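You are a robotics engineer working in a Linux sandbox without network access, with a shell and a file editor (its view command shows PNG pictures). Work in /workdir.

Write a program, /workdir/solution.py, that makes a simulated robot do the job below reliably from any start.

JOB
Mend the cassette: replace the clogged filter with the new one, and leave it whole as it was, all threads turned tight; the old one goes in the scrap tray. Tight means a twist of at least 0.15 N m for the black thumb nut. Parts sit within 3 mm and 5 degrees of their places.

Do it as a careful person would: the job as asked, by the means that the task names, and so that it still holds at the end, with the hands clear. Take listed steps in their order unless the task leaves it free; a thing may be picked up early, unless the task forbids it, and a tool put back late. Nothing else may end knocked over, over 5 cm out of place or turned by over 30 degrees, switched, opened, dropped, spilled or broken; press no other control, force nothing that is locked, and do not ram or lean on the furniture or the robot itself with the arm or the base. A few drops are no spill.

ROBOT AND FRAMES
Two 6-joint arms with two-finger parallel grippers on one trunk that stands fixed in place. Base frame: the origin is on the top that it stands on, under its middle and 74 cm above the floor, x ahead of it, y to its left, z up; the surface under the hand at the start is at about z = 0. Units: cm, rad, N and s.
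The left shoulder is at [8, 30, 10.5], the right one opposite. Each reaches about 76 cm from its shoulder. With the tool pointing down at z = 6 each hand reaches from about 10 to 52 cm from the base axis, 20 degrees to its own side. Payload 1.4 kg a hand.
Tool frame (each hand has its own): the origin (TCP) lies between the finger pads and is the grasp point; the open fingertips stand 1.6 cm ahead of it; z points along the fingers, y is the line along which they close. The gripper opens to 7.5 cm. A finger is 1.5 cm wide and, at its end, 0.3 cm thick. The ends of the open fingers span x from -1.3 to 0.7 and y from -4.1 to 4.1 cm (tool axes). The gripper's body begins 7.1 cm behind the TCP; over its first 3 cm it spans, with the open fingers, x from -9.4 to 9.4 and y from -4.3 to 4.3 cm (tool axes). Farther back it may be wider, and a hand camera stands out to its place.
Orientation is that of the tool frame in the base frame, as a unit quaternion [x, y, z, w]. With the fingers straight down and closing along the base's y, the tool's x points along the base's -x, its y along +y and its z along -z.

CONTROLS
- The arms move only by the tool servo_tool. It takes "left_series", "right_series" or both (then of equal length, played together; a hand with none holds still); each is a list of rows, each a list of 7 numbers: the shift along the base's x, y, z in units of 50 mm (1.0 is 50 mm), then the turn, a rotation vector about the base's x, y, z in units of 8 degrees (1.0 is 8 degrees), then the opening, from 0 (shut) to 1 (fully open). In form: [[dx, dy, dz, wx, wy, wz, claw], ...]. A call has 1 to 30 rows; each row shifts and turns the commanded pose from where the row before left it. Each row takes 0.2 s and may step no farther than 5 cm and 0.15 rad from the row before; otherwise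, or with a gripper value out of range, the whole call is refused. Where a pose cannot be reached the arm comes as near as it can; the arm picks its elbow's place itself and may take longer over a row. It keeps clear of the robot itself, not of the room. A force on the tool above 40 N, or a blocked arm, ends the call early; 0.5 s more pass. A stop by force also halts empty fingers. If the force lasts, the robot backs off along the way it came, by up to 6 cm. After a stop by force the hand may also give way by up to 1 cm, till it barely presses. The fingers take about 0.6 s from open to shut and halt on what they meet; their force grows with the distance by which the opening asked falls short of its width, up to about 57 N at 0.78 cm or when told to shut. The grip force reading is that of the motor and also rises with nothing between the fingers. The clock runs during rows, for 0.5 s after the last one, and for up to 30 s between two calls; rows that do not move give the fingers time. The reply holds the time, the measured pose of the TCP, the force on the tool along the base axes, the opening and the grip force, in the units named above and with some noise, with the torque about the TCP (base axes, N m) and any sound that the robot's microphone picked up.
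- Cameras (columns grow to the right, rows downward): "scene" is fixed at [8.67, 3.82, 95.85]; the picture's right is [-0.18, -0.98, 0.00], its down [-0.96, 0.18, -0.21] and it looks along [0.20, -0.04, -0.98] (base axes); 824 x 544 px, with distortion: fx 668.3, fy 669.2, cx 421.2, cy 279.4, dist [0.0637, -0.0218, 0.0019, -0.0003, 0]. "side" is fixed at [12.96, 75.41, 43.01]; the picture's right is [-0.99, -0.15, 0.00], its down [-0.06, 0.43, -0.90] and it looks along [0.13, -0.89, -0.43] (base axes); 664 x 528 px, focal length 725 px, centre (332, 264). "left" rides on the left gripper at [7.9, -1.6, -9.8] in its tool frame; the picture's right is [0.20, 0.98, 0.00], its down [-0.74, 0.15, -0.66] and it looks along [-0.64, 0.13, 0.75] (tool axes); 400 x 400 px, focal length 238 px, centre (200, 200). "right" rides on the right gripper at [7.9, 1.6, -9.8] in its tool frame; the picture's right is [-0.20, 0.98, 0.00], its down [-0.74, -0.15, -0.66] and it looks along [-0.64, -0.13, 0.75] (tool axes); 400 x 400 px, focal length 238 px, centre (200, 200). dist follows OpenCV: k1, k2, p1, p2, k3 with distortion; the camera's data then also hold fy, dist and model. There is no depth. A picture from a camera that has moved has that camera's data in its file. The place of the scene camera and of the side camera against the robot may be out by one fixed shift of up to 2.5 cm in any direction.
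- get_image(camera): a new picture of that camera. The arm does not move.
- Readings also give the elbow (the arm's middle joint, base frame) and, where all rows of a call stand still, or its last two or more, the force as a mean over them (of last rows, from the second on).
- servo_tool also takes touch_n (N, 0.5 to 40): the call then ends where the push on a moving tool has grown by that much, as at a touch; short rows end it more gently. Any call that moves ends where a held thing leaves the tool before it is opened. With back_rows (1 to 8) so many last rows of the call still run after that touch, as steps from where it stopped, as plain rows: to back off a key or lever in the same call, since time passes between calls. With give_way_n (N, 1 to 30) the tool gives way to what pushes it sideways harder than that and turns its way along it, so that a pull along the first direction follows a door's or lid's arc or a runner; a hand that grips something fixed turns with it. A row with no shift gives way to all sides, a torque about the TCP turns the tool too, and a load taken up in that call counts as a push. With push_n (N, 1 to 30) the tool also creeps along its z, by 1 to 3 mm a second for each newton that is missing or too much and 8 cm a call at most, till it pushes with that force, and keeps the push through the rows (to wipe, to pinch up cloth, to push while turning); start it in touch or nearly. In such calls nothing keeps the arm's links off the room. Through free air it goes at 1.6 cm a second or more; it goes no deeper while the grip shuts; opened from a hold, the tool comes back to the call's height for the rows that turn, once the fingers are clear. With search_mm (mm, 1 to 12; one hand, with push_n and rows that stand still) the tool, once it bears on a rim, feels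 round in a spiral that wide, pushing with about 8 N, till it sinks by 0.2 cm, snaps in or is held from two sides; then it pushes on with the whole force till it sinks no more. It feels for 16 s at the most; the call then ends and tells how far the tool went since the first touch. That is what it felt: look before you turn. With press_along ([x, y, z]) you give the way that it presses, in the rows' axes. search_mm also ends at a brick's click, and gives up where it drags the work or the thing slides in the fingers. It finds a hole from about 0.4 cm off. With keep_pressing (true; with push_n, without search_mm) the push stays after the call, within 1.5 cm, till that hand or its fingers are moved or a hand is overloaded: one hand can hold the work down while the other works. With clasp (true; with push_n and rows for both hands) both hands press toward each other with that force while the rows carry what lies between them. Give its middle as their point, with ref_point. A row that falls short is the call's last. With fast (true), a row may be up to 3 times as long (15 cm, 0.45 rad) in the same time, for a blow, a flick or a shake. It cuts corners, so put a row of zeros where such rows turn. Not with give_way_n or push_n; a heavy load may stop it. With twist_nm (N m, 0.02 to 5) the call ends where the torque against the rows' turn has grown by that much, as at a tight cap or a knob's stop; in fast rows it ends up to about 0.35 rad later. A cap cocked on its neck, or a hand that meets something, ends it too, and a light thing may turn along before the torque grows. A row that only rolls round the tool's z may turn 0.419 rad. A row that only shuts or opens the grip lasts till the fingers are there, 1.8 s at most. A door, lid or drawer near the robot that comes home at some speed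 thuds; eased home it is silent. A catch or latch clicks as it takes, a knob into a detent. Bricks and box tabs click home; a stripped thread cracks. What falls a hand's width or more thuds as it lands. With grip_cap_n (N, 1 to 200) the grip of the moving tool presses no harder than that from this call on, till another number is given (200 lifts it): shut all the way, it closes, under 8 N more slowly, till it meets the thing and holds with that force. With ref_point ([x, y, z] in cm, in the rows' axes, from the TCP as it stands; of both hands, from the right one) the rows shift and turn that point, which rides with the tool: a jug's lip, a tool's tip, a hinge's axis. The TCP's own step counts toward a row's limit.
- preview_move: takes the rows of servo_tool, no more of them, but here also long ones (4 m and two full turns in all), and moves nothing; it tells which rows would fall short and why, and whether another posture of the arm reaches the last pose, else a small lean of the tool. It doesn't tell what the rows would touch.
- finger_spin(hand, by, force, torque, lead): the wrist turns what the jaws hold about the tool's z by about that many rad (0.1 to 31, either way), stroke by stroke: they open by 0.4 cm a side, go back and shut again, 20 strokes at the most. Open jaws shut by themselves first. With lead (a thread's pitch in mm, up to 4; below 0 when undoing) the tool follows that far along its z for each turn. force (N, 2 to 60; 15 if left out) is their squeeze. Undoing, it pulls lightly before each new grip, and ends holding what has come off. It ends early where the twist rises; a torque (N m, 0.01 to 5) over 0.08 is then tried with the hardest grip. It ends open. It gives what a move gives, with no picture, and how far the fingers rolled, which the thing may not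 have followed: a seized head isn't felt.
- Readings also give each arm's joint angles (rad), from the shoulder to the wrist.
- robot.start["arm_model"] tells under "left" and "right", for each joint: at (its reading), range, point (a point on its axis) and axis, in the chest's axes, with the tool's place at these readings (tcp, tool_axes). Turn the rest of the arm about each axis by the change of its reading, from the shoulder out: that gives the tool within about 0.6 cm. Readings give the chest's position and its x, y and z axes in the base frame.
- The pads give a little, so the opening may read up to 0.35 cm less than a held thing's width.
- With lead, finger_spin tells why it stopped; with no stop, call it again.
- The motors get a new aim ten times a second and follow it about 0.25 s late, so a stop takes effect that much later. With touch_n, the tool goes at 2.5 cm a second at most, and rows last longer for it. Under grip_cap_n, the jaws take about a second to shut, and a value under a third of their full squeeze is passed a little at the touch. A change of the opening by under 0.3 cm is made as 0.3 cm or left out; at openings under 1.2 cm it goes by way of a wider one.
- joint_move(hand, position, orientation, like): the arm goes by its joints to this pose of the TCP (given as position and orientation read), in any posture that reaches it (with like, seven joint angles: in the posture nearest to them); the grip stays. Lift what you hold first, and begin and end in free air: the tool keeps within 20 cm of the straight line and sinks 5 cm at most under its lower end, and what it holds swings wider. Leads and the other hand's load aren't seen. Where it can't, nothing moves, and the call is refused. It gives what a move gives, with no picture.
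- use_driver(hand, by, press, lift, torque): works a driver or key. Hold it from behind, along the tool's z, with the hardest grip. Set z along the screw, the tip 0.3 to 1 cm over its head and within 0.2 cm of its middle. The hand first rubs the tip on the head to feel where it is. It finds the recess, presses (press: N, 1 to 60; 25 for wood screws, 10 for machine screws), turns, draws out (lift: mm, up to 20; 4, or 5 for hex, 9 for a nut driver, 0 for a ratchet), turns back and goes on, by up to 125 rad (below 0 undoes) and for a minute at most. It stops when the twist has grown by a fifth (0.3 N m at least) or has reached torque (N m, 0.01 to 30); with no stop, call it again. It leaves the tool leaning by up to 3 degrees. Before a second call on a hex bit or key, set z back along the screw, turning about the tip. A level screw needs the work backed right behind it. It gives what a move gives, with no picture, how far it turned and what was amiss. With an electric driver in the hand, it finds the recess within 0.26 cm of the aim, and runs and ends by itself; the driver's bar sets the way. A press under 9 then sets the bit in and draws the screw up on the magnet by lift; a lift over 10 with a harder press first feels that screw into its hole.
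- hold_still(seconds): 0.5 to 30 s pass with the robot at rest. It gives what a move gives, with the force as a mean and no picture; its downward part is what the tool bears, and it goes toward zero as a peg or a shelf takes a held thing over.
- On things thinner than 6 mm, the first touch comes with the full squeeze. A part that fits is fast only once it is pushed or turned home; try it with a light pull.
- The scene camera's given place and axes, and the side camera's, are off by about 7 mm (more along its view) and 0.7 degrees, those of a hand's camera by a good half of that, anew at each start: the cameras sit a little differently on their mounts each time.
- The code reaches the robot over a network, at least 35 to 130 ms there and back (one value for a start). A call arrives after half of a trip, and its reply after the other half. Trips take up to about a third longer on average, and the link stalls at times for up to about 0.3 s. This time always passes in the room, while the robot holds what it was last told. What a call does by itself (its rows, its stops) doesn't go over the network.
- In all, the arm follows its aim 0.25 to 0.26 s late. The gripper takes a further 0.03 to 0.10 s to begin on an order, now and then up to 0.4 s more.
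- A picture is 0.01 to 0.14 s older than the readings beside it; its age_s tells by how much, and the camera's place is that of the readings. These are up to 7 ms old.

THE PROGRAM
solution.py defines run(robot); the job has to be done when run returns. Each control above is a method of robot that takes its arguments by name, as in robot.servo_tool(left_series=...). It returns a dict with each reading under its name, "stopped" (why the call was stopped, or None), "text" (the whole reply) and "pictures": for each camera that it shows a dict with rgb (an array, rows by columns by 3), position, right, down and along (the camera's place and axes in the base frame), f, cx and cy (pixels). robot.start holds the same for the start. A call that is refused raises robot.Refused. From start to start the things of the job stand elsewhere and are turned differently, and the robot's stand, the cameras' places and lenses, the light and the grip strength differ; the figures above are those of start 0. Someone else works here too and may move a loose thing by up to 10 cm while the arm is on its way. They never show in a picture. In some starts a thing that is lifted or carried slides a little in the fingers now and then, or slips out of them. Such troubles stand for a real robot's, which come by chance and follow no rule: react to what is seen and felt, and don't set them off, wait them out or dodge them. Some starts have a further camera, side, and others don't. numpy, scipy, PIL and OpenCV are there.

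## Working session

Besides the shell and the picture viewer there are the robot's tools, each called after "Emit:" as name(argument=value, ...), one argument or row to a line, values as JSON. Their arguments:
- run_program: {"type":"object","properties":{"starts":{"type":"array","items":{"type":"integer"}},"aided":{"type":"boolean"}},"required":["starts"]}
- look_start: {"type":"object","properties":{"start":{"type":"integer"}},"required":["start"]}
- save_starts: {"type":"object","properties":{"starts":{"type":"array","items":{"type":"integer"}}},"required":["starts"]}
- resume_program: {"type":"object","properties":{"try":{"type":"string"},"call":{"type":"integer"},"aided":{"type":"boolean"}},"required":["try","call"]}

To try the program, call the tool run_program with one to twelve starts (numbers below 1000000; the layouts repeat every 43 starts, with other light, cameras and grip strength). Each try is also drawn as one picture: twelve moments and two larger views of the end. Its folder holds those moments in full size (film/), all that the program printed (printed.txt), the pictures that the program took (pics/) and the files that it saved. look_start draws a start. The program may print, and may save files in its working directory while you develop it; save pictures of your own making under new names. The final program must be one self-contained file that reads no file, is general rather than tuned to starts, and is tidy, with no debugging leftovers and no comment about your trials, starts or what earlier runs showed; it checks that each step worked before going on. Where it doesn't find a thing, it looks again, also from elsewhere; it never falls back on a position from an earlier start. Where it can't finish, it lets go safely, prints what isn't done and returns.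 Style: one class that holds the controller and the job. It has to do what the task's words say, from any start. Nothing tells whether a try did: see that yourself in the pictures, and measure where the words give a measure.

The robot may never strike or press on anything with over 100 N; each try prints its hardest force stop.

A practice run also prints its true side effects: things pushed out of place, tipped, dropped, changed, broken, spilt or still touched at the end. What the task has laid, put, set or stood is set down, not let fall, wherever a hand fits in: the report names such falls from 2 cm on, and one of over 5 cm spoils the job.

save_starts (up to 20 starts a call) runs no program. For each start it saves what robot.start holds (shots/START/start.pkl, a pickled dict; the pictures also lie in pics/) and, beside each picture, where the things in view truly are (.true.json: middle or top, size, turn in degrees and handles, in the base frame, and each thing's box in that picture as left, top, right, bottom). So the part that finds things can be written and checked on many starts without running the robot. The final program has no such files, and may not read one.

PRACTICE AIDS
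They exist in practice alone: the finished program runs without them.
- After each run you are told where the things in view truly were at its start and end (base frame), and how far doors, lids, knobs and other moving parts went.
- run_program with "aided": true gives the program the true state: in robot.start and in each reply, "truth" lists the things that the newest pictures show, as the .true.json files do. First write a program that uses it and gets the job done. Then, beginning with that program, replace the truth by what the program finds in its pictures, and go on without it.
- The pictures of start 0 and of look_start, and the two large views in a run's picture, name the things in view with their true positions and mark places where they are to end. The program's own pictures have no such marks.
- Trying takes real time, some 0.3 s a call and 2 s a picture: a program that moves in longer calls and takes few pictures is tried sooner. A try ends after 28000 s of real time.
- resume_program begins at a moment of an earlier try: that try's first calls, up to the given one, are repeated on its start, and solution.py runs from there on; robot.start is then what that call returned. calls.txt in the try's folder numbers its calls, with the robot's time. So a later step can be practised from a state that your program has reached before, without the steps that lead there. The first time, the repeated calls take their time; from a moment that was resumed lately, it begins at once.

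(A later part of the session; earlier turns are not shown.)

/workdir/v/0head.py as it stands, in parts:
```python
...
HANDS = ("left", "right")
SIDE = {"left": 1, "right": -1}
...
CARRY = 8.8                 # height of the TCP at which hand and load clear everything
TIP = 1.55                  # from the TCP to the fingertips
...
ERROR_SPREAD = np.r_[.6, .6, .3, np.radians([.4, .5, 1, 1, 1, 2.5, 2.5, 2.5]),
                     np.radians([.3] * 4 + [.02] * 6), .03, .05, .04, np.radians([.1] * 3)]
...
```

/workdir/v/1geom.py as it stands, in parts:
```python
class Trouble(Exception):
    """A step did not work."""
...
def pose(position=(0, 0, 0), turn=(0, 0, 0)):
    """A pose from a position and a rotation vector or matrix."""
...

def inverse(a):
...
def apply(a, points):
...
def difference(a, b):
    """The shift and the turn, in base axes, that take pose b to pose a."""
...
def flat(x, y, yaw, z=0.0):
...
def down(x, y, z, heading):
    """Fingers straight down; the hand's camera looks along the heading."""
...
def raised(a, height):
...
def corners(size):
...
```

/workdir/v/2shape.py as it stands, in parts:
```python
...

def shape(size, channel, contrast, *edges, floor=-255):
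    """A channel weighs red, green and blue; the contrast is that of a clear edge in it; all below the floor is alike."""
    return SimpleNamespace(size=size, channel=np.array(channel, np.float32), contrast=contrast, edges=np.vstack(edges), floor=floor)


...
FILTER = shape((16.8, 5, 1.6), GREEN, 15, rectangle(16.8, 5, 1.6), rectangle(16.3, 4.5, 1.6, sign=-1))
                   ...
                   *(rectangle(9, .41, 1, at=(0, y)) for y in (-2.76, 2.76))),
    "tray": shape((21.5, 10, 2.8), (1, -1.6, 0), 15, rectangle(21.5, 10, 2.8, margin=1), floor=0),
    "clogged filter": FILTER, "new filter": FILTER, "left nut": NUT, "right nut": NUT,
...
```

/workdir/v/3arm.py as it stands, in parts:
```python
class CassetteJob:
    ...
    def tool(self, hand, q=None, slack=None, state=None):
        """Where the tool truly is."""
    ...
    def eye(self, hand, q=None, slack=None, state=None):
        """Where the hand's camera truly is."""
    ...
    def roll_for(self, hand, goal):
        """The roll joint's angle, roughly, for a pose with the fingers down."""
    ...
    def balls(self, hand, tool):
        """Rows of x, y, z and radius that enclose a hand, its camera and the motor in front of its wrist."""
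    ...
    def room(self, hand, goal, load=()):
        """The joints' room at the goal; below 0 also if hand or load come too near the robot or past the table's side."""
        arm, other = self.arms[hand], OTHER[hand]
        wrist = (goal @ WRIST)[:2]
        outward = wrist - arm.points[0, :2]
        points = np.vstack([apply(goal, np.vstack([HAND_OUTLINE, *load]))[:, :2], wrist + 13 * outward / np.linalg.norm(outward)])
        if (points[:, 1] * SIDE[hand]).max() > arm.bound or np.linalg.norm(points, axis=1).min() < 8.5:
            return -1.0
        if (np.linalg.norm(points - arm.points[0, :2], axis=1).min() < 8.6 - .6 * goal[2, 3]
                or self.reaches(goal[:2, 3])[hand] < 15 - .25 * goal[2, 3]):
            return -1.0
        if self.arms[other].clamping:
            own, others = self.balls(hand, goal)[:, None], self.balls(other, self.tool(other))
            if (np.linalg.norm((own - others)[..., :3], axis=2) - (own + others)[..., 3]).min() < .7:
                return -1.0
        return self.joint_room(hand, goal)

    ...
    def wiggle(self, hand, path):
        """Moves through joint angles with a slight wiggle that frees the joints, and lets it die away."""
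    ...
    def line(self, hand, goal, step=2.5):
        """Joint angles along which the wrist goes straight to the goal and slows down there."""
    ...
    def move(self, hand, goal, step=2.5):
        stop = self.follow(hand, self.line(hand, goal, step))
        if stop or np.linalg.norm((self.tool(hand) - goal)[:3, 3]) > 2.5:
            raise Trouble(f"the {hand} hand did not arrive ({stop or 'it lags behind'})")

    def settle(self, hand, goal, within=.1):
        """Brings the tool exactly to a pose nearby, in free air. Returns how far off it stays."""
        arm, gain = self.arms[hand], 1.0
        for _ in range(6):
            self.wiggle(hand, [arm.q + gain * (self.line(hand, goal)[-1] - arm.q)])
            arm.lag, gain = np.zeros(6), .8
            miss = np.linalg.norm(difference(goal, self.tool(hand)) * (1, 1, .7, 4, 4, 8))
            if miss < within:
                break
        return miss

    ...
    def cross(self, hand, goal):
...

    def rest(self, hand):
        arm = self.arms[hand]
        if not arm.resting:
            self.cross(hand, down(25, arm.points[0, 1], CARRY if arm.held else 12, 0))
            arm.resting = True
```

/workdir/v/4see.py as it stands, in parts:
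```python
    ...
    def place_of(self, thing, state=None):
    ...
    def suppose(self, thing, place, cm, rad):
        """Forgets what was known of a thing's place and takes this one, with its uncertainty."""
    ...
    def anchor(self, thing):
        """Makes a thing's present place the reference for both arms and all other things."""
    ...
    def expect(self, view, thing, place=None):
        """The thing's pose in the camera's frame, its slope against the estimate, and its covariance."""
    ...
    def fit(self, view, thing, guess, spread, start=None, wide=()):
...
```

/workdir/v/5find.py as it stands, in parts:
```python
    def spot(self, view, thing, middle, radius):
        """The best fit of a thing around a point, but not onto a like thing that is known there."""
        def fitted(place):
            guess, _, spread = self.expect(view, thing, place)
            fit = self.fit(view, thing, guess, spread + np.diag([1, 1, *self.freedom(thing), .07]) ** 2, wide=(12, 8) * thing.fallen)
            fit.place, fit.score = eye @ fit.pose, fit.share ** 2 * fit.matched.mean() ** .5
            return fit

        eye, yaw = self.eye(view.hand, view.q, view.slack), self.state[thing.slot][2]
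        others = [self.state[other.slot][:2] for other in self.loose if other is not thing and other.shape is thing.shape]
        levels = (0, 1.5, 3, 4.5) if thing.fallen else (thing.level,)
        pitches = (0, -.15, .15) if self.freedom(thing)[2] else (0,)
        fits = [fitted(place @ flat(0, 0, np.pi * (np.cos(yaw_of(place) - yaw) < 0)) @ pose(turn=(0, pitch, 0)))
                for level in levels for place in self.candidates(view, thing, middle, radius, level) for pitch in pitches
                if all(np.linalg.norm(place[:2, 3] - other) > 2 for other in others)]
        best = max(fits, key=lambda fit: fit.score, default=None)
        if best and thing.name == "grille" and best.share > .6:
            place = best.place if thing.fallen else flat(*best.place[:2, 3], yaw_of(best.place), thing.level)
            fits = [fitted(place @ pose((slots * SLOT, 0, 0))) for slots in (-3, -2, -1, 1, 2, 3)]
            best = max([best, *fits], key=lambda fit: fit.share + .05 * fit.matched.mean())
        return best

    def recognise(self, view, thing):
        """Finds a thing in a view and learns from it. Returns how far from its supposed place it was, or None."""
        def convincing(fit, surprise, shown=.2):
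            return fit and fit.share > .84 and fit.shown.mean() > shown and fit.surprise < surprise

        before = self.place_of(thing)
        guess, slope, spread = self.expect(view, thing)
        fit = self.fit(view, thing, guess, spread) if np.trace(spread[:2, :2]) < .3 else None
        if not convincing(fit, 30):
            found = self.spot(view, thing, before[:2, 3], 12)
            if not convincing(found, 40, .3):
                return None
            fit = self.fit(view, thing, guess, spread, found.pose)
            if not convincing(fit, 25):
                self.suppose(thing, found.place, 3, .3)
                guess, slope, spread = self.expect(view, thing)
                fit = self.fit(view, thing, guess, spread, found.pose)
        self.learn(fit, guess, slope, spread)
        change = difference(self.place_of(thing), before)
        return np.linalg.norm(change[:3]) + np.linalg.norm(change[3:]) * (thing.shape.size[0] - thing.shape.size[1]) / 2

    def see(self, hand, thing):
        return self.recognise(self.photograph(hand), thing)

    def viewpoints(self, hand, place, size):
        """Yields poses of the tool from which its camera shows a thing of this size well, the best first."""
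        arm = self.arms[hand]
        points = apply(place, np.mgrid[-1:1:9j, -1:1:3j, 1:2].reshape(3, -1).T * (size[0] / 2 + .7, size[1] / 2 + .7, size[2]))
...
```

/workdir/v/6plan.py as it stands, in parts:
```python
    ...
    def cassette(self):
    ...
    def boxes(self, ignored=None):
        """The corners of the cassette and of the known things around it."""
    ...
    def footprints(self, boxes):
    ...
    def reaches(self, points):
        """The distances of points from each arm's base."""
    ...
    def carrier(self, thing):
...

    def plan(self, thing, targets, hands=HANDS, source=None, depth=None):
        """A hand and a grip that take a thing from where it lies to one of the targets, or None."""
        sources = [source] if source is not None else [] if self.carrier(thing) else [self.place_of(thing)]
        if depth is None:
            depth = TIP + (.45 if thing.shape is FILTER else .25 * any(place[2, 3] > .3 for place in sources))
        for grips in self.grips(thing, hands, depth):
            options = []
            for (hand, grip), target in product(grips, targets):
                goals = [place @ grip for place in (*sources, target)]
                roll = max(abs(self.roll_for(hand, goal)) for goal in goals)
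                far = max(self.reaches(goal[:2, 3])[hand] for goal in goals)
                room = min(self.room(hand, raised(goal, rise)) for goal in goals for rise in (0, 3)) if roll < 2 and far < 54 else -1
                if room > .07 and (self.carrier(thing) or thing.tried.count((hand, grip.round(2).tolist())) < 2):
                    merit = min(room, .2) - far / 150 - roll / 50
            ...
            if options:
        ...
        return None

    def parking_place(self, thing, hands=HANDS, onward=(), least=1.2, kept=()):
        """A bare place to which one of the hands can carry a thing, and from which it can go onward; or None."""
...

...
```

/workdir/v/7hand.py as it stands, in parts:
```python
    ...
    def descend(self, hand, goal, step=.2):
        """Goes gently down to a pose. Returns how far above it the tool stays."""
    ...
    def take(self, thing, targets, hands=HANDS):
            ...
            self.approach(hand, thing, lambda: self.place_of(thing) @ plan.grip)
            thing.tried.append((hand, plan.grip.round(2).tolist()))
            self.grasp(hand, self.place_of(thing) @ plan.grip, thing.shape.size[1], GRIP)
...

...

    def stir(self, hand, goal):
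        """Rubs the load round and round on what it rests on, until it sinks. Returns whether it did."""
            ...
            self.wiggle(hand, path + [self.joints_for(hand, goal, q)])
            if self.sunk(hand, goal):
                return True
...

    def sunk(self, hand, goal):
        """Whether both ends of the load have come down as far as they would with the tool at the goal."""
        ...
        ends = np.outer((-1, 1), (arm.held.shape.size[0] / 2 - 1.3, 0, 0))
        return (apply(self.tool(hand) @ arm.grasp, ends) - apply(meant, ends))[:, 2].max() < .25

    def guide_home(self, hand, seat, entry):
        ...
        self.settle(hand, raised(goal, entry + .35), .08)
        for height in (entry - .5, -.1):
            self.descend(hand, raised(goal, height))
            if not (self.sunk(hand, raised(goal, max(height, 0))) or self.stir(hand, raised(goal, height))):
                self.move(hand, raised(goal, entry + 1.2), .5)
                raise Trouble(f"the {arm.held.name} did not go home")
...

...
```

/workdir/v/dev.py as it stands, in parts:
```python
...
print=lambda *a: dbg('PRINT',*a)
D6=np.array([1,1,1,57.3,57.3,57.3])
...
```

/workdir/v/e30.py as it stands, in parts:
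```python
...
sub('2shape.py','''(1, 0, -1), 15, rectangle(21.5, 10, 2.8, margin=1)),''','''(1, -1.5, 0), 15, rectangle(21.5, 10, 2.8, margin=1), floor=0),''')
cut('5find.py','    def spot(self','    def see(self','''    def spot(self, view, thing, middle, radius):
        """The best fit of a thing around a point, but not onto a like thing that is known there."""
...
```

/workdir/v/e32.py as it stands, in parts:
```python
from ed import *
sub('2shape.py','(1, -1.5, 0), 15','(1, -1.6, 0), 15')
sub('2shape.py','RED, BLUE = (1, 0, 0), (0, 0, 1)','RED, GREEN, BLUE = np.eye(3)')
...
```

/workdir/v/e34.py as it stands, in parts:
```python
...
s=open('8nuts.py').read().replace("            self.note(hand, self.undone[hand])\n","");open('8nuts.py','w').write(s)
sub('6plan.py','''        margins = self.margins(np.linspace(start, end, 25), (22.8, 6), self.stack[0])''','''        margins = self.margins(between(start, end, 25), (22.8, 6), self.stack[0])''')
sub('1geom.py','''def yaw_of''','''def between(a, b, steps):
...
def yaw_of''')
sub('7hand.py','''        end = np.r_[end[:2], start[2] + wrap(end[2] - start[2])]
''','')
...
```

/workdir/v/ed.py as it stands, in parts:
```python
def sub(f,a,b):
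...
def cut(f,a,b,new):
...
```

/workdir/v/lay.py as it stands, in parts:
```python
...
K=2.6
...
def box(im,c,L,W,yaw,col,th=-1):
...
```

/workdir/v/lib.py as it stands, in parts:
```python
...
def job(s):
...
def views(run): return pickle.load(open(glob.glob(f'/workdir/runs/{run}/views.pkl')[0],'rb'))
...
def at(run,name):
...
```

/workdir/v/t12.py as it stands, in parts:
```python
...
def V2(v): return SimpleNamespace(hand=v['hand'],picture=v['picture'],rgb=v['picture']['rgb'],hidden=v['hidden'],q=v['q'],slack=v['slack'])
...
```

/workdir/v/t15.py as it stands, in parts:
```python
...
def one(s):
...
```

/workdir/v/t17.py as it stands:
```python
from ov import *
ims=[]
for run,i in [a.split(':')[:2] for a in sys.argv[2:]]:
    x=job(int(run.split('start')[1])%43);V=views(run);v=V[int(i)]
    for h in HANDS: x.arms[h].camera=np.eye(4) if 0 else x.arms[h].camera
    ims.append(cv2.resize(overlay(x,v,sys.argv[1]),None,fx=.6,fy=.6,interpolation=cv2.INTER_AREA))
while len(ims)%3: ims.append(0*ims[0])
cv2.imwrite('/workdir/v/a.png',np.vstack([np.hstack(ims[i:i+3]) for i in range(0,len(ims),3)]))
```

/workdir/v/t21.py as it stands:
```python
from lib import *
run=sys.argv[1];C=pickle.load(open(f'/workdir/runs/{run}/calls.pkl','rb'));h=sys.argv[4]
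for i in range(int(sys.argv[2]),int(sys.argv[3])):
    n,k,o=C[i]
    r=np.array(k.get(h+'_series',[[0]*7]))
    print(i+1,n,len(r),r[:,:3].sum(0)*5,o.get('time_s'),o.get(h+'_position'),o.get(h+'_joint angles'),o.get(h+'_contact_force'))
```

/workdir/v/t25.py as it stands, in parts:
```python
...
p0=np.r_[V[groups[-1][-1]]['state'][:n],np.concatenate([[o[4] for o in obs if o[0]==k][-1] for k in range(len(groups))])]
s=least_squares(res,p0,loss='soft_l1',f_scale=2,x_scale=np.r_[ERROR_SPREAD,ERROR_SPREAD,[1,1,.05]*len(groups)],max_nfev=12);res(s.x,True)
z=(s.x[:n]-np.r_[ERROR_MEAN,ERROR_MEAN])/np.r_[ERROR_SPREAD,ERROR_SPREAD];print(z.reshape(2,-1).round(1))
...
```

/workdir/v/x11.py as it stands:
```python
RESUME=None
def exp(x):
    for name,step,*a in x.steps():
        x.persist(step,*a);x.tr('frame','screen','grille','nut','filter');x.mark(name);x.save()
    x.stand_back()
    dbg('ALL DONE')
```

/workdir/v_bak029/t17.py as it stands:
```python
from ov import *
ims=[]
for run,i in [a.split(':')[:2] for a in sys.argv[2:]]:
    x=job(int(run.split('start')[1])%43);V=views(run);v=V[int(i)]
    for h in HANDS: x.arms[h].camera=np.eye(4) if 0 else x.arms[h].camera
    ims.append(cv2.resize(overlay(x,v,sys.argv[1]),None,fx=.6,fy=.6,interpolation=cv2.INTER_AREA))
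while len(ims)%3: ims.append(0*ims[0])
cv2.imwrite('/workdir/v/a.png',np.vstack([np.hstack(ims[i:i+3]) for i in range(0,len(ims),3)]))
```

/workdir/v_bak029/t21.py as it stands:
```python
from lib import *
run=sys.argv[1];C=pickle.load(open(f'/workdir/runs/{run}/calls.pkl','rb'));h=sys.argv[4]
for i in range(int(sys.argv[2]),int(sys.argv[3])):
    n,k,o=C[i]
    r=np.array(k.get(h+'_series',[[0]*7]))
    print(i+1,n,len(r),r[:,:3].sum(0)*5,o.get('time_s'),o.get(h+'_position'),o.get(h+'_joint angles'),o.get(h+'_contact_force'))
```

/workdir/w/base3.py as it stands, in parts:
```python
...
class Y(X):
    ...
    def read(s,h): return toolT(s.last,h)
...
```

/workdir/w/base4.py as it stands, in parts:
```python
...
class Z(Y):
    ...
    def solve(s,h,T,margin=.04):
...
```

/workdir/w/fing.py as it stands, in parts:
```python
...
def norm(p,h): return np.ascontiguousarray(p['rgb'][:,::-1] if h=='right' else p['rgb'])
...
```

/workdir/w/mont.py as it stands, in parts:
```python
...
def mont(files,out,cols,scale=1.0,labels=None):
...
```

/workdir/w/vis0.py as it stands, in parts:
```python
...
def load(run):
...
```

```bash
cd /workdir/v && sed -i 's/max_nfev=12/max_nfev=30/' t25.py; python3 t25.py 032_start7 10,12,13,14,15,16,36 38,39,40,41,42,43,44,45 | cut -c1-80,200-; python3 - <<'E'
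from lib import *
V=views('032_start7')
for i in (10,12,13,14,15,16,36,38,39,40,41,42,45,46,47): 
    t=V[i]['truth']['grille'];print(i,V[i]['hand'],t['centre'],t['yaw'],V[i+1]['state'][54:57]*[1,1,57.3])
E
```

```text
[('left', np.float64(1.0), array([-0.24, -0.01,  0.14,  0.1 , -0.34,  0.1 ])), (
10 left sh 0.96 0.99 u 1 [-0.   -0.02  0.   -0.17 -0.01  0.02] q [0.69 0.6  0.93
12 right sh 0.98 0.96 u 5 [-0.04  0.   -0.   -0.08  0.16  0.01] q [ 0.84  0.7   
13 right sh 1.00 0.96 u 1 [ 0.   -0.01 -0.   -0.    0.01  0.05] q [0.59 0.63 0.8
14 left sh 1.00 0.98 u 1 [-0.01 -0.   -0.01 -0.1  -0.1   0.03] q [ 0.73  0.38  1
15 left sh 0.97 0.95 u 2 [-0.02 -0.01 -0.01  0.09 -0.11 -0.04] q [0.74 0.63 0.83
16 left sh 0.99 0.99 u 2 [ 0.02  0.03 -0.01 -0.11 -0.09  0.01] q [0.69 0.7  0.76
36 right sh 1.00 0.99 u 11 [ 0.08  0.01  0.02 -0.03 -0.23 -0.04] q [ 0.66  0.61 
38 right sh 1.00 0.98 u 1 [-0.02  0.01  0.02  0.08 -0.05  0.02] q [ 0.75  0.39  
39 left sh 1.00 0.98 u 3 [ 0.03 -0.02  0.02  0.11  0.02 -0.06] q [ 0.82  0.64  1
40 left sh 1.00 0.98 u 1 [-0.01  0.    0.    0.11  0.04 -0.03] q [0.7  0.49 1.07
41 left sh 0.99 0.96 u 4 [-0.01  0.01 -0.01  0.24  0.07  0.14] q [0.78 0.25 1.42
42 right sh 1.00 0.96 u 3 [ 0.01  0.03 -0.03  0.13  0.07 -0.06] q [0.69 0.59 1.0
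43 right sh 1.00 0.99 u 4 [ 0.02 -0.04 -0.01  0.05 -0.01  0.08] q [ 0.74  0.41  
44 right sh 0.86 0.98 u 2 [ 0.   -0.02 -0.   -0.05 -0.06 -0.09] q [ 0.75  0.2   
45 right sh 0.51 0.96 u 2 [-0.01  0.03 -0.01  0.03  0.03 -0.02] q [0.43 0.32 1.6
[[-0.7  0.   0.4 -0.7  0.7  0.7  0.4  0.4 -0.   0.4  2.2 -0.3 -0.4 -0.3  0.5  0.
 [ 0.7 -0.  -0.8 -0.7  0.2 -0.5  0.6 -0.6  1.6  0.5 -0.4 -0.5  0.1  0.4  0.4  0.
[[ 1.   2.6  0.2 -1.   0.5  3.7  0.4  0.2  0.   0.4  2.  -0.1 -0.5 -0.4  0.5 -0.
 [-0.3 -0.   2.   0.1 -0.4  0.1  1.2  0.9  1.   0.5  1.3 -0.3  0.3 -0.7  0.6 -0.
10 left [41.6, -1.2, 3.9] -117.0 [41.4  -1.02 59.06]
12 right [41.6, -1.2, 3.9] -117.0 [40.81 -1.6  60.35]
13 right [41.6, -1.2, 3.9] -117.0 [40.61 -1.87 57.81]
14 left [41.6, -1.2, 3.9] -117.0 [40.39 -1.92 58.66]
15 left [41.6, -1.2, 3.9] -117.0 [40.27 -2.08 59.06]
16 left [41.6, -1.2, 3.9] -117.0 [40.21 -2.21 58.87]
36 right [41.6, -1.2, 3.9] -117.0 [40.71 -1.64 58.83]
38 right [34.8, -2.8, 3.9] -85.0 [33.69 -3.34 90.42]
39 left [34.8, -2.8, 3.9] -85.0 [33.49 -3.29 90.6 ]
40 left [34.8, -2.8, 3.9] -85.0 [33.36 -3.25 90.6 ]
41 left [34.8, -2.8, 3.9] -85.0 [33.36 -3.24 90.62]
42 right [34.8, -2.8, 3.9] -85.0 [33.54 -2.67 90.55]
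45 right [34.8, -2.8, 3.9] -85.0 [34.15 -2.86 90.61]
46 left [34.8, -2.8, 3.9] -85.0 [33.16 -7.06 90.35]
47 right [34.8, -2.8, 3.9] -85.0 [33.74 -2.72 90.66]
```

```bash
cd /workdir/v && cat > t26.py <<'E'
from t12 import *
run='032_start7';V=views(run);x0=at(run,'find the')
for mode in('asis','free','free noanchor'):
    x=job(7);g=x.things['grille']
    for h in HANDS: x.arms[h].camera=x0.arms[h].camera;x.arms[h].points=x0.arms[h].points;x.arms[h].axes=x0.arms[h].axes;x.arms[h].tool=x0.arms[h].tool;x.arms[h].at=x0.arms[h].at
    x.suppose(g,flat(*V[10]['state'][g.slot]),2,.1);print(mode)
    for i in (10,12,13,14,15,16,36):
        w=V2(V[i])
        if i==36 and 'noanchor' not in mode: x.anchor(g)
        guess,slope,spread=x.expect(w,g)
        if mode=='asis':
            def learn(fit,guess,slope,spread): print('  ',i,'share %.2f u %.0f'%(fit.share,fit.surprise),difference(inverse(guess)@fit.pose,np.eye(4))*D6,np.sqrt(np.diag(spread))*D6);CassetteJob.learn(x,fit,guess,slope,spread)
            x.learn=learn;x.recognise(w,g)
        else:
            gg=inverse(x.eye(w.hand,w.q,w.slack,V[i+1]['state']))@x.place_of(g,V[i+1]['state']);S=np.diag([.5,.5,.5,.03,.03,.03])**2
            f=max((x.fit(w,g,gg@pose((d*1.3,0,0)),S) for d in(0,-1,1,-2,2)),key=lambda f:f.share)
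            d=difference(inverse(guess)@f.pose,np.eye(4));C=spread+f.spread;K=x.doubt@slope.T@np.linalg.inv(C);x.state+=K@d;x.doubt-=K@C@K.T
            print('  ',i,'share %.2f u %.0f'%(f.share,d@np.linalg.solve(C,d)),d*D6,np.sqrt(np.diag(spread))*D6)
E
python3 t26.py
```

```text
asis
   10 share 0.99 u 3 [-3.37 -1.77  0.26 -0.89 -0.35 -4.47] [2.57 2.66 1.11 2.96 2.56 6.33]
   12 share 0.96 u 5 [ 0.84  0.6   0.32  0.27 -4.07  3.04] [1.8  1.53 1.11 2.57 2.94 3.61]
   13 share 0.85 u 11 [-0.59  0.03  0.08  0.18 -0.31  0.06] [0.41 0.17 0.11 0.49 0.32 0.16]
   14 share 0.98 u 7 [-0.31  0.08 -0.1   0.37 -0.19 -0.03] [0.18 0.13 0.11 0.46 0.3  0.11]
   15 share 0.95 u 8 [ 0.13 -0.06  0.02  0.12 -0.04 -0.01] [0.05 0.08 0.06 0.3  0.18 0.08]
   16 share 0.99 u 8 [ 0.13 -0.03 -0.03 -0.04  0.02  0.02] [0.05 0.05 0.05 0.26 0.16 0.09]
   36 share 0.99 u 5 [-0.    0.    0.02 -0.1  -0.39 -0.  ] [ 3.    3.    0.06  0.26  0.19 17.19]
free
   10 share 0.99 u 3 [-3.37 -1.77  0.26 -0.87 -0.36 -4.47] [2.57 2.66 1.11 2.96 2.56 6.33]
   12 share 0.96 u 5 [ 0.85  0.61  0.32  0.27 -4.08  3.03] [1.8  1.53 1.11 2.57 2.94 3.61]
   13 share 0.96 u 4 [ 0.71  0.03  0.1   0.52 -0.52  0.16] [0.41 0.17 0.11 0.49 0.32 0.16]
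   14 share 0.98 u 6 [ 0.17 -0.27 -0.06  0.19 -0.2  -0.01] [0.17 0.14 0.1  0.45 0.29 0.11]
   15 share 0.95 u 9 [ 0.02 -0.19  0.01  0.04  0.13 -0.11] [0.05 0.08 0.06 0.29 0.17 0.08]
   16 share 0.99 u 18 [ 0.18 -0.14 -0.04 -0.29 -0.05  0.  ] [0.05 0.05 0.05 0.26 0.16 0.09]
   36 share 0.99 u 6 [ 0.1  -0.04  0.05 -0.05 -0.44 -0.01] [0.07 0.08 0.06 0.26 0.19 0.08]
free noanchor
   10 share 0.99 u 3 [-3.37 -1.77  0.26 -0.87 -0.36 -4.47] [2.57 2.66 1.11 2.96 2.56 6.33]
   12 share 0.96 u 5 [ 0.85  0.61  0.32  0.27 -4.08  3.03] [1.8  1.53 1.11 2.57 2.94 3.61]
   13 share 0.96 u 4 [ 0.71  0.03  0.1   0.52 -0.52  0.16] [0.41 0.17 0.11 0.49 0.32 0.16]
   14 share 0.98 u 6 [ 0.17 -0.27 -0.06  0.19 -0.2  -0.01] [0.17 0.14 0.1  0.45 0.29 0.11]
   15 share 0.95 u 9 [ 0.02 -0.19  0.01  0.04  0.13 -0.11] [0.05 0.08 0.06 0.29 0.17 0.08]
   16 share 0.99 u 18 [ 0.18 -0.14 -0.04 -0.29 -0.05  0.  ] [0.05 0.05 0.05 0.26 0.16 0.09]
   36 share 0.99 u 6 [ 0.1  -0.04  0.05 -0.05 -0.44 -0.01] [0.07 0.08 0.06 0.26 0.19 0.08]
```

```bash
cd /workdir/runs && grep -n -B7 -A5 "passed its limit" 032_start12/dbg.txt | cut -c1-140; grep -n -B9 -A2 "forearm" 032_start12/dbg.txt | grep -v -E "settle|learn|grasp [0-9]" | cut -c1-150; grep -n -B8 "lags behind" 032_start26/dbg.txt | cut -c1-140; sed -n '/^build_in new filter/,/MARK put in the new/p' 032_start2/dbg.txt | grep -v -E "settle|stir" | cut -c1-110 | head -48
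```

```text
200- take new filter .. @ 354 682.90
201-     learn 63 shown 0.80 share 1.00 u 1 [ 0.    0.    0.04  0.01 -0.07  0.  ]
202-  recognise view new filter -> 3.13
203-     learn 64 shown 0.80 share 1.00 u 2 [-0.06  0.03  0.02  0.04 -0.01  0.04]
204-  recognise view new filter -> 0.09
205-  grasp left [  21.4    23.5     2.   -179.35] 5 20 @ 360 690.20
206-   settle left [  21.4    23.5     3.5  -179.35] 0.20 -> 0.31
207:   !! 369 707.80 {'stopped': 'stopped in row 6 (left hand): the force on the tool passed its limit at 45 N (the readings are from after 
208-   descend left [  21.4    23.5     2.   -179.35] 0.40 -> 2.26
209-PRINT Trying again: the left hand did not get its grip.
210-build_in new filter @ 373 713.20
211- take new filter .. @ 373 713.20
212-     learn 65 shown 0.74 share 1.00 u 2 [ 0.01 -0.01  0.06  0.01 -0.06 -0.02]
8-    learn 3 shown 1.00 share 0.96 u 1 [-0.14  0.06 -0.01  0.02  0.06  0.  ]
9- recognise view grille -> 0.21
10-    learn 4 shown 1.00 share 0.95 u 1 [-0.02 -0.08 -0.01 -0.14  0.03  0.  ]
11- recognise view grille -> 0.08
12-locate right grille 3 @ 12 25.10
13- recognise view grille -> None
14-    learn 6 shown 0.97 share 0.95 u 6 [-2.31  2.05  1.5   5.24  3.51 -0.97]
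15- recognise view grille -> 0.46
16:PRINT Trying again: the right hand did not arrive (it lags behind).
build_in new filter @ 331 668.40
 take new filter .. @ 331 668.40
     learn 62 shown 0.84 share 1.00 u 0 [-0.04 -0.03  0.01 -0.04 -0.1  -0.02]
  recognise view new filter -> 0.06
  grasp left [ 41.26  18.18   2.   135.26] 5 20 @ 335 677.80
   descend left [ 41.26  18.18   2.   135.26] 0.40 -> -0.06
    grasp 63 True [ 0.19 -0.02 -0.07  0.84 -0.47 -0.29]
 locate left frame 2 @ 344 694.00
    grasp 64 True [-0.06 -0.    0.01 -0.23  0.07  0.03]
     learn 64 shown 0.69 share 0.94 u 8 [-0.09 -0.   -0.17  0.1   0.22 -0.26]
  recognise view frame -> 0.07
    grasp 65 True [-0.   -0.    0.    0.01 -0.03 -0.01]
     learn 65 shown 0.70 share 0.97 u 2 [ 0.02  0.02 -0.05 -0.13 -0.02 -0.03]
  recognise view frame -> 0.02
 guide_home left [ 23.31  -5.04   1.1  -82.26] 1.60 @ 350 707.90
    grasp 66 True [-0.03 -0.    0.01 -0.12 -0.12  0.  ]
  descend left [23.34 -4.95  4.25 98.01] -> 0.19
     grasp 67 True [ 0.05  0.   -0.01  0.05 -0.63  0.06]
  sunk left [23.34 -4.95  4.25 98.01] -> True
  descend left [23.33 -4.92  3.06 97.94] -> 0.29
     grasp 68 True [ 0.04 -0.   -0.    0.03 -0.67 -0.04]
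  sunk left [23.33 -4.92  3.16 97.94] -> False
      grasp 69 True [-0.08 -0.    0.02 -0.13  0.7   0.03]
   sunk left [23.33 -4.92  3.06 97.94] -> False
      grasp 70 True [ 0.   -0.    0.   -0.    0.04  0.02]
   sunk left [23.33 -4.92  3.06 97.94] -> False
      grasp 71 True [ 0.03  0.    0.01 -0.09 -0.16  0.03]
   sunk left [23.33 -4.92  3.06 97.94] -> False
PRINT Trying again: the new filter did not go home.
build_in new filter @ 370 757.90
 take new filter .. @ 370 757.90
 locate left frame 2 @ 370 757.90
    grasp 72 True [-0.02 -0.   -0.01 -0.22  0.22 -0.01]
     learn 72 shown 0.70 share 0.96 u 0 [-0.   -0.   -0.01  0.09 -0.07 -0.  ]
  recognise view frame -> 0.38
    grasp 73 True [-0.   -0.    0.01 -0.08  0.    0.02]
     learn 73 shown 0.70 share 0.95 u 2 [ 0.   -0.03 -0.01 -0.07 -0.05 -0.15]
  recognise view frame -> 0.04
 guide_home left [ 23.46  -5.32   1.1  -82.11] 1.60 @ 375 770.60
    grasp 74 True [ 0.06  0.    0.   -0.07 -0.09  0.05]
  descend left [23.47 -5.17  4.23 98.02] -> 0.10
     grasp 75 True [-0.04 -0.    0.01 -0.06 -1.13 -0.01]
  sunk left [23.47 -5.17  4.23 98.02] -> False
      grasp 76 True [-0.01 -0.    0.01 -0.06  0.28  0.01]
   sunk left [23.47 -5.17  4.23 98.02] -> True
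  descend left [23.48 -5.25  3.02 98.02] -> 0.29
     grasp 77 True [ 0.01  0.   -0.    0.08 -0.15  0.01]
  sunk left [23.48 -5.25  3.12 98.02] -> False
```

```bash
cd /workdir/v && python3 t21.py 032_start12 358 372 left; echo; python3 t21.py 032_start12 431 436 right;  python3 t21.py 032_start12 432 434 left; echo; python3 t21.py 032_start26 14 20 right; grep -n -B3 -A3 "would meet" ../runs/032_start12/dbg.txt | cut -c1-120; python3 - <<'E'
from lib import *
V=views('032_start12')
mont([V[i]['picture']['rgb'][...,::-1] for i in (63,64,65)],'a.png',3,1,[63,64,65])
print(V[62]['truth']['new filter'],V[64]['truth']['new filter'])
E
```

```text
359 servo_tool 4 [-0.5   2.66  0.38] 690.2 [21.64, 23.7, 8.95] [0.281, -0.209, 0.0, 2.159, 1.213, 1.541, 0.274] [1.9, -1.3, 0.9]
360 get_image 1 [0 0 0] None None None None
361 servo_tool 2 [0. 0. 0.] 691.5 [21.63, 23.68, 8.98] [0.284, -0.213, 0.0, 2.159, 1.213, 1.543, 0.279] [3.2, -1.0, 1.6]
362 servo_tool 5 [ 0.06 -0.16 -5.13] 693.1 [21.31, 23.76, 4.33] [0.284, -0.162, 0.0, 2.313, 1.026, 1.541, 0.278] [1.3, 0.1, 6.1]
363 servo_tool 8 [ 0.15 -0.06 -0.17] 695.2 [21.32, 23.74, 4.29] [0.283, -0.166, 0.0, 2.316, 1.021, 1.536, 0.271] [1.0, 2.0, 6.4]
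364 servo_tool 8 [-0.02  0.   -0.51] 697.4 [21.33, 23.73, 4.28] [0.284, -0.166, 0.0, 2.318, 1.019, 1.538, 0.271] [1.3, 2.1, 10.9]
365 servo_tool 8 [-0.03 -0.01 -0.49] 699.6 [21.33, 23.68, 4.23] [0.286, -0.168, 0.0, 2.32, 1.018, 1.538, 0.271] [-0.9, 3.7, 16.6]
366 servo_tool 8 [-0.01  0.02 -0.47] 701.8 [21.33, 23.66, 4.2] [0.284, -0.166, 0.0, 2.32, 1.016, 1.534, 0.269] [-0.2, 4.1, 19.7]
367 servo_tool 8 [-0.02  0.04 -0.44] 704.0 [21.28, 23.65, 4.07] [0.288, -0.159, 0.0, 2.321, 1.014, 1.538, 0.274] [0.6, 6.0, 23.0]
368 servo_tool 8 [ 0.01  0.04 -0.33] 706.2 [21.1, 23.69, 3.95] [0.284, -0.162, 0.0, 2.33, 1.011, 1.532, 0.272] [2.2, 4.5, 27.1]
369 servo_tool 12 [ 0.2   0.02 -1.79] 707.8 [20.51, 23.69, 4.47] [0.279, -0.169, 0.0, 2.32, 1.049, 1.513, 0.257] [0.6, -0.2, 2.1]
370 servo_tool 2 [0. 0. 0.] 708.8 [20.97, 23.54, 4.26] [0.279, -0.169, 0.0, 2.323, 1.025, 1.513, 0.258] [0.8, -0.1, 3.2]
371 servo_tool 6 [ 0.53 -0.13  2.31] 710.6 [21.54, 23.5, 5.8] [0.284, -0.195, 0.0, 2.276, 1.072, 1.527, 0.264] [-3.3, 0.5, -3.8]
372 servo_tool 4 [-0.05 -0.06  2.53] 712.0 [21.61, 23.52, 8.3] [0.278, -0.215, 0.0, 2.189, 1.178, 1.522, 0.258] [-3.2, 0.7, -4.7]

432 servo_tool 1 [0 0 0] 822.3 [25.35, -29.46, 11.39] [0.012, -0.164, 0.0, 2.016, 1.253, 1.557, 0.019] [0.1, 0.1, 0.0]
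433 get_image 1 [0 0 0] None None None None
434 servo_tool 1 [0 0 0] 825.7 [25.35, -29.46, 11.39] [0.012, -0.164, 0.0, 2.016, 1.253, 1.557, 0.019] [-0.7, 0.4, -0.1]
435 servo_tool 1 [0 0 0] 826.9 [25.35, -29.46, 11.39] [0.012, -0.164, 0.0, 2.016, 1.253, 1.557, 0.019] [0.3, 0.2, 0.2]
436 get_image 1 [0 0 0] None None None None
433 get_image 1 [0 0 0] None None None None
434 servo_tool 13 [-2.48  5.71 -0.12] 825.7 [23.53, 16.8, 9.05] [0.374, -0.297, 0.0, 2.236, 1.189, 1.464, 1.927] [4.2, 0.1, -0.8]

15 get_image 1 [0 0 0] None None None None
16 servo_tool 13 [ 0.84  2.97 -0.02] 38.6 [35.21, 1.84, 16.2] [0.791, 0.616, 0.0, 0.855, 1.408, 1.552, 0.298] [-6.7, -6.6, -7.1]
17 get_image 1 [0 0 0] None None None None
18 servo_tool 14 [ 4.14  7.35 -5.16] 42.5 [40.19, 10.03, 11.8] [0.771, 0.826, 0.0, 0.73, 1.361, 1.534, 1.873] [-4.9, -2.9, -4.7]
19 servo_tool 18 [ -4.93 -20.63   7.05] 46.7 [33.58, -12.12, 17.34] [0.553, 0.213, 0.0, 1.382, 1.339, 1.538, 0.03] [5.3, 2.9, 3.7]
20 get_image 1 [0 0 0] None None None None
{'name': 'new filter', 'centre': [19.9, 23.6, 0.8], 'size': [16.8, 5.0, 1.6], 'yaw': -179.0, 'tilt': 0, 'foot_top_z': [0.0, 1.6]} {'name': 'new filter', 'centre': [19.9, 23.6, 0.8], 'size': [16.8, 5.0, 1.6], 'yaw': -179.0, 'tilt': 0, 'foot_top_z': [0.0, 1.6]}
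```

```bash
cd /workdir/v && python3 - <<'E'
import pickle
C=pickle.load(open('/workdir/runs/032_start12/calls.pkl','rb'))
for i,(n,k,o) in enumerate(C):
    odd={a:b for a,b in o.items() if 'leant' in a or 'reach' in a}
    if odd: print(i+1,odd)
E
grep -l forearm ../runs/032_start*/dbg.txt; grep -B6 -A1 "forearm" ../runs/032_start7/dbg.txt | cut -c1-120;  python3 t21.py 032_start7 430 436 right;  python3 t21.py 032_start7 432 434 left; python3 t17.py "new filter" 032_start12:63 032_start12:64 032_start12:65
```

```text
115 {'every row is in reach': ''}
116 {'every row is in reach': ''}
200 {'every row is in reach': ''}
201 {'every row is in reach': ''}
574 {'every row is in reach': ''}
575 {'every row is in reach': ''}
686 {'every row is in reach': ''}
687 {'every row is in reach': ''}
../runs/032_start7/dbg.txt
   settle right [ 33.38  -2.94   5.35 -88.43] 0.15 -> 0.13
    grasp 88 True [-0.13  0.04  0.1   0.13 -0.35 -0.33]
   grasp 89 True [-0.01 -0.    0.01 -0.07  0.12 -0.06]
 set_down right [24.   14.    0.   18.96] @ 428 825.60
    grasp 90 True [ 0.    0.   -0.01  0.1  -0.03  0.03]
  settle right [  24.14   14.01    4.95 -160.67] 0.25 -> 0.10
   !! 434 835.80 {'right hand out of reach, approached as far as the arm can': 'row 5 (row 5: the arm would meet the oth
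  descend right [  24.14   14.01    1.6  -160.67] 0.40 -> 1.96
--
   settle right [ 33.31  -2.99   4.55 -88.36] 0.15 -> 0.14
    grasp 94 True [-0.1   0.06  0.03  0.09 -0.19  0.  ]
   grasp 95 True [ 0.01 -0.01  0.01 -0.12  0.21 -0.11]
 set_down right [24.   14.    0.   19.57] @ 463 891.70
    grasp 96 True [-0.02  0.01  0.    0.06 -0.07  0.05]
  settle right [  24.12   13.99    5.01 -160.38] 0.25 -> 0.22
   !! 468 899.50 {'right hand out of reach, approached as far as the arm can': 'row 3 (row 3: the arm would meet the oth
  descend right [  24.12   13.99    1.66 -160.38] 0.40 -> 2.26
431 servo_tool 5 [-0.25  0.2  -4.69] 829.9 [24.45, 15.45, 5.71] [1.133, 1.026, 0.0, 0.552, 1.438, 1.597, 0.756] [-5.6, -10.7, -3.6]
432 servo_tool 8 [ 0.28 -0.05  0.34] 832.1 [24.69, 15.44, 5.53] [1.131, 1.028, 0.0, 0.555, 1.431, 1.606, 0.754] [-2.1, -3.7, -1.6]
433 servo_tool 8 [-0.18 -0.05  0.12] 834.3 [24.34, 15.5, 5.57] [1.136, 0.998, 0.0, 0.607, 1.4, 1.602, 0.756] [3.8, 8.2, 1.0]
434 servo_tool 16 [ 0.11 -0.   -3.26] 835.8 [24.45, 15.67, 4.35] [1.134, 0.969, 0.0, 0.716, 1.307, 1.595, 0.747] [-2.5, -7.7, -2.3]
435 servo_tool 6 [ 0.12 -0.47  6.66] 837.6 [24.6, 15.07, 10.19] [1.126, 0.918, 0.0, 0.572, 1.447, 1.597, 0.754] [4.2, 9.1, 2.2]
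436 servo_tool 30 [  3.39 -52.82  -2.24] 844.3 [27.78, -37.9, 8.55] [-0.187, -0.131, 0.0, 2.101, 1.11, 1.562, -1.079] [-2.4, 1.9, -2.9]
433 servo_tool 1 [0 0 0] 834.3 [24.16, 29.72, 12.09] [0.017, -0.168, 0.0, 1.998, 1.323, 1.569, -0.012] [2.5, -0.1, 0.1]
434 servo_tool 1 [0 0 0] 835.8 [24.11, 29.94, 12.06] [0.016, -0.168, 0.0, 1.998, 1.323, 1.583, -0.012] [2.5, -1.2, 0.3]
new filter shown 0.82 share 0.08 [ 0.    0.03 -0.01 -0.01 -0.    0.04]
new filter shown 0.80 share 1.00 [-0.07  0.03  0.02  0.07 -0.04  0.04]
new filter shown 0.74 share 1.00 [ 0.01 -0.01  0.06  0.   -0.06 -0.02]
```

View /workdir/v/a.png

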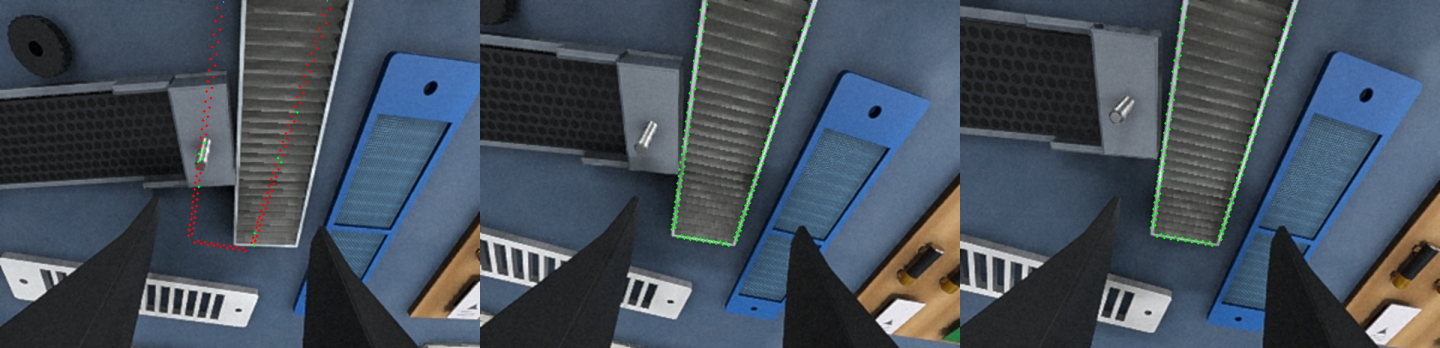

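```bash
cd /workdir/v && cat > e35.py <<'E'
from ed import *
sub('3arm.py','''        if self.arms[other].clamping:
            own, others = self.balls(hand, goal)[:, None], self.balls(other, self.tool(other))
            if (np.linalg.norm((own - others)[..., :3], axis=2) - (own + others)[..., 3]).min() < .7:
                return -1.0
''','''        still = self.arms[other].clamping or self.arms[other].resting
        own, others = self.balls(hand, goal)[:, None], self.balls(other, self.tool(other) if still else self.rest_pose(other))
        if (np.linalg.norm((own - others)[..., :3], axis=2) - (own + others)[..., 3]).min() < (.7 if self.arms[other].clamping else 2):
            return -1.0
''')
sub('3arm.py','''    def rest(self, hand):
        arm = self.arms[hand]
        if not arm.resting:
            self.cross(hand, down(25, arm.points[0, 1], CARRY if arm.held else 12, 0))
            arm.resting = True''','''    def rest_pose(self, hand):
        arm = self.arms[hand]
        return down(29 if arm.held else 25, SIDE[hand] * min(arm.bound - 10.5, 38), CARRY if arm.held else 12, 0)

    def rest(self, hand):
        if not self.arms[hand].resting:
            self.cross(hand, self.rest_pose(hand))
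            self.arms[hand].resting = True''')
sub('3arm.py','[:3, 3]) > 2.5:','[:3, 3]) > 3.5:')
sub('3arm.py','''        for _ in range(6):
            self.wiggle(hand, [arm.q + gain * (self.line(hand, goal)[-1] - arm.q)])
            arm.lag, gain = np.zeros(6), .8
            miss = np.linalg.norm(difference(goal, self.tool(hand)) * (1, 1, .7, 4, 4, 8))
            if miss < within:
                break
''','''        for again in range(6):
            self.wiggle(hand, [arm.q + gain * (self.line(hand, goal)[-1] - arm.q)])
            miss = np.linalg.norm(difference(goal, self.tool(hand)) * (1, 1, .7, 4, 4, 8))
            if again and self.tool(hand)[2, 3] > goal[2, 3] + .55:
                raise Trouble(f"something is in the way of the {hand} hand")
            arm.lag, gain = np.zeros(6), .8
            if miss < within:
                break
''')
cut('5find.py','    def recognise','    def see(self','''    def recognise(self, view, thing):
        """Finds a thing in a view and learns from it. Returns how far from its supposed place it was, or None."""
        def convincing(fit, share=.84, shown=.2):
            return fit and fit.share > share and fit.shown.mean() > shown and fit.surprise < 30

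        before = self.place_of(thing)
        guess, slope, spread = self.expect(view, thing)
        fit = self.fit(view, thing, guess, spread)
        if not convincing(fit, .93) or np.trace(spread[:2, :2]) > .3:
            found = self.spot(view, thing, before[:2, 3], 12)
            fits = [fit] + ([self.fit(view, thing, guess, spread, found.pose)] if found else [])
            fit = max(fits, key=lambda fit: fit.share * (fit.shown.mean() > .2) - .003 * fit.surprise)
            if convincing(found, max(.84, convincing(fit) * (fit.share + .06)), .45):
                if np.linalg.norm((found.place - before)[:3, 3]) < 2.5:  # then the arm's model may be at fault as well
                    errors = np.r_[self.arms[view.hand].errors]
                    self.doubt[errors, errors] += (.15 * ERROR_SPREAD) ** 2
                self.suppose(thing, found.place, 3, .3)
                guess, slope, spread = self.expect(view, thing)
                fit = found
            elif not convincing(fit):
                return None
        spread = spread + np.diag(max(5 * (.92 - fit.share), thing.shape.vague) * np.repeat((1, .05), 3)) ** 2
        self.learn(self.fit(view, thing, guess, spread, fit.pose), guess, slope, spread)
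        change = difference(self.place_of(thing), before)
        return np.linalg.norm(change[:3]) + np.linalg.norm(change[3:]) * (thing.shape.size[0] - thing.shape.size[1]) / 2

''')
sub('5find.py','key=lambda fit: fit.share + .05 * fit.matched.mean())','\n                       key=lambda fit: fit.share + .05 * fit.matched.mean() - .012 * np.linalg.norm(fit.place[:2, 3] - middle))')
s=open('5find.py').read().replace('[best, *fits], \n','[best, *fits],\n');open('5find.py','w').write(s)
sub('2shape.py','''def shape(size, channel, contrast, *edges, floor=-255):
    """A channel weighs red, green and blue; the contrast is that of a clear edge in it; all below the floor is alike."""
    return SimpleNamespace(size=size, channel=np.array(channel, np.float32), contrast=contrast, edges=np.vstack(edges), floor=floor)''',
'''def shape(size, channel, contrast, *edges, floor=-255, vague=0):
    """The channel weighs red, green and blue, and all below the floor is alike in it.

    The contrast is that of a clear edge in that channel; the edges are known to within vague (cm).
    """
    return SimpleNamespace(size=size, channel=np.array(channel, np.float32), contrast=contrast,
                           edges=np.vstack(edges), floor=floor, vague=vague)''')
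sub('2shape.py','floor=0),','floor=0, vague=.3),')
cut('6plan.py','    def plan(self','    def parking_place','''    def finger_room(self, thing, goal):
        """Whether the open fingers come down to this pose beside a thing without meeting another one."""
        higher = [box for box in self.boxes(thing) if box[:, 2].max() > goal[2, 3] - TIP + .1]
        fingers = apply(goal, corners((1.6, thing.shape.size[1] + 2.4, 0)))
        return any(thing is layer for layer in self.stack) or not (self.footprints(higher) & self.footprints([fingers])).any()

    def plan(self, thing, targets, hands=HANDS, source=None, depth=None):
        """A hand and a grip that take a thing from where it lies to one of the targets, or None."""
        sources = [source] if source is not None else [] if self.carrier(thing) else [self.place_of(thing)]
        if depth is None:
            depth = TIP + (.45 if thing.shape is FILTER else .25 * any(place[2, 3] > .3 for place in sources))
        cramped = None
        for grips in self.grips(thing, hands, depth):
            options = []
            for (hand, grip), target in product(grips, targets):
                goals = [place @ grip for place in (*sources, target)]
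                roll = max(abs(self.roll_for(hand, goal)) for goal in goals)
                far = max(self.reaches(goal[:2, 3])[hand] for goal in goals)
                room = min(self.room(hand, raised(goal, rise)) for goal in goals for rise in (0, 3)) if roll < 2 and far < 54 else -1
                if room > .07 and (self.carrier(thing) or thing.tried.count((hand, grip.round(1).tolist())) < 2):
                    free = source is not None or not sources or self.finger_room(thing, goals[0])
                    merit = min(room, .2) - far / 150 - roll / 50 + free
                    options.append(SimpleNamespace(hand=hand, grip=grip, target=target, merit=merit, free=free))
            best = max(options, key=lambda option: option.merit, default=None)
            if best and best.free:
                return best
            cramped = cramped or best
        return cramped

''')
sub('7hand.py','plan.grip.round(2)','plan.grip.round(1)')
sub('7hand.py','''    def stir(self, hand, goal):''','''    def stir(self, hand, goal, within):''')
sub('7hand.py','''            if self.sunk(hand, goal):''','''            if self.sunk(hand, goal, within):''')
sub('7hand.py','def sunk(self, hand, goal):','def sunk(self, hand, goal, within):')
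sub('7hand.py','[:, 2].max() < .25','[:, 2].max() < within')
sub('7hand.py','''        for height in (entry - .5, -.1):
            self.descend(hand, raised(goal, height))
            if not (self.sunk(hand, raised(goal, max(height, 0))) or self.stir(hand, raised(goal, height))):
''','''        for height, within in ((entry - .5, .25), (-.1, .5)):
            stop = raised(goal, height)
            self.descend(hand, stop)
            if not (self.sunk(hand, stop, within) or self.stir(hand, stop, within)):
                self.suppose(self.stack[-1], self.cassette(), .5, .03)
''')
E
python3 e35.py; ./mk.sh x11.py; OMP_NUM_THREADS=1 python3 t15.py | grep -E "STACK|NONE|via|ROOM|cannot|g [01]\.|^(7|23) "; python3 t26.py | head -8
```

```text
3 3s mv 2 to [  26.   -3. -111.] r0/0 | str 4.2/4.2 | g 3.4 r0/0 | STACK | s -0.2 r0/0 | clo r0/0 | new l0/0 | s r0/0 | g r0/0
7 2s mv 8 to [ 34.  -3. -88.] r0/10 | str 4.2/4.2 | g 3.9 r4/10 | s 3.1 r0/0 | clo r0/0 | new r0/0 | s r0/0 | g r4/10
18 2s mv 0 to [ 28.  -1. -69.] | str 4.2/4.2 | g 3.6 l0/0 | s 4.1 r0/10 | clo r0/0 | new via [ 14.   9. -73.] | s r0/10 | g l0/0
19 13s mv 19 to [  30.    3. -111.] r0/0 | str 4.2/4.2 | g 2.8 r0/0 | STACK | s -0.2 r0/0 | clo r0/0 | new l0/0 | s r0/0 | g r0/0
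23 1s mv 18 to [ 27. -10. -71.] r0/0 | str 4.2/4.2 | g 3.8 r0/0 | s 4.1 r0/0 | clo r0/0 | new r0/0 | s r0/0 | g r0/0
27 2s mv 12 to [  28.   -2. -106.] r0/0 | str 4.2/4.2 | g 3.6 r0/0 | STACK | s -0.2 r0/0 | clo r0/0 | new l0/0 | s r0/0 | g r0/0
33 4s mv 0 to [ 29.  -2. -97.] | str 4.2/4.2 | g 4.0 r0/0 | STACK | s -0.2 r0/0 | clo r0/0 | new l0/0 | s r0/0 | g r0/0
37 6s mv 0 to [  28.   -5. -108.] | str 4.2/4.2 | g 3.8 r0/0 | STACK | s -0.2 r0/0 | clo r0/0 | new l0/0 | s r0/0 | g r0/0
asis
   10 share 0.99 u 3 [-3.37 -1.77  0.26 -0.89 -0.35 -4.47] [2.57 2.66 1.11 2.96 2.56 6.33]
   12 share 0.96 u 5 [ 0.84  0.6   0.32  0.27 -4.07  3.04] [1.8  1.53 1.11 2.57 2.94 3.61]
   13 share 0.96 u 4 [ 0.71  0.03  0.1   0.51 -0.48  0.13] [0.41 0.17 0.11 0.49 0.32 0.16]
   14 share 0.98 u 6 [ 0.19 -0.26 -0.04  0.13 -0.26  0.03] [0.17 0.14 0.1  0.46 0.29 0.11]
   15 share 0.95 u 8 [ 0.02 -0.18  0.02 -0.04  0.07 -0.04] [0.05 0.08 0.06 0.29 0.17 0.08]
   16 share 0.99 u 18 [ 0.17 -0.13 -0.03 -0.11 -0.01  0.02] [0.05 0.05 0.05 0.26 0.16 0.09]
   36 share 0.99 u 5 [ 0.09 -0.03  0.06 -0.02 -0.38 -0.01] [0.07 0.08 0.06 0.26 0.19 0.08]
```

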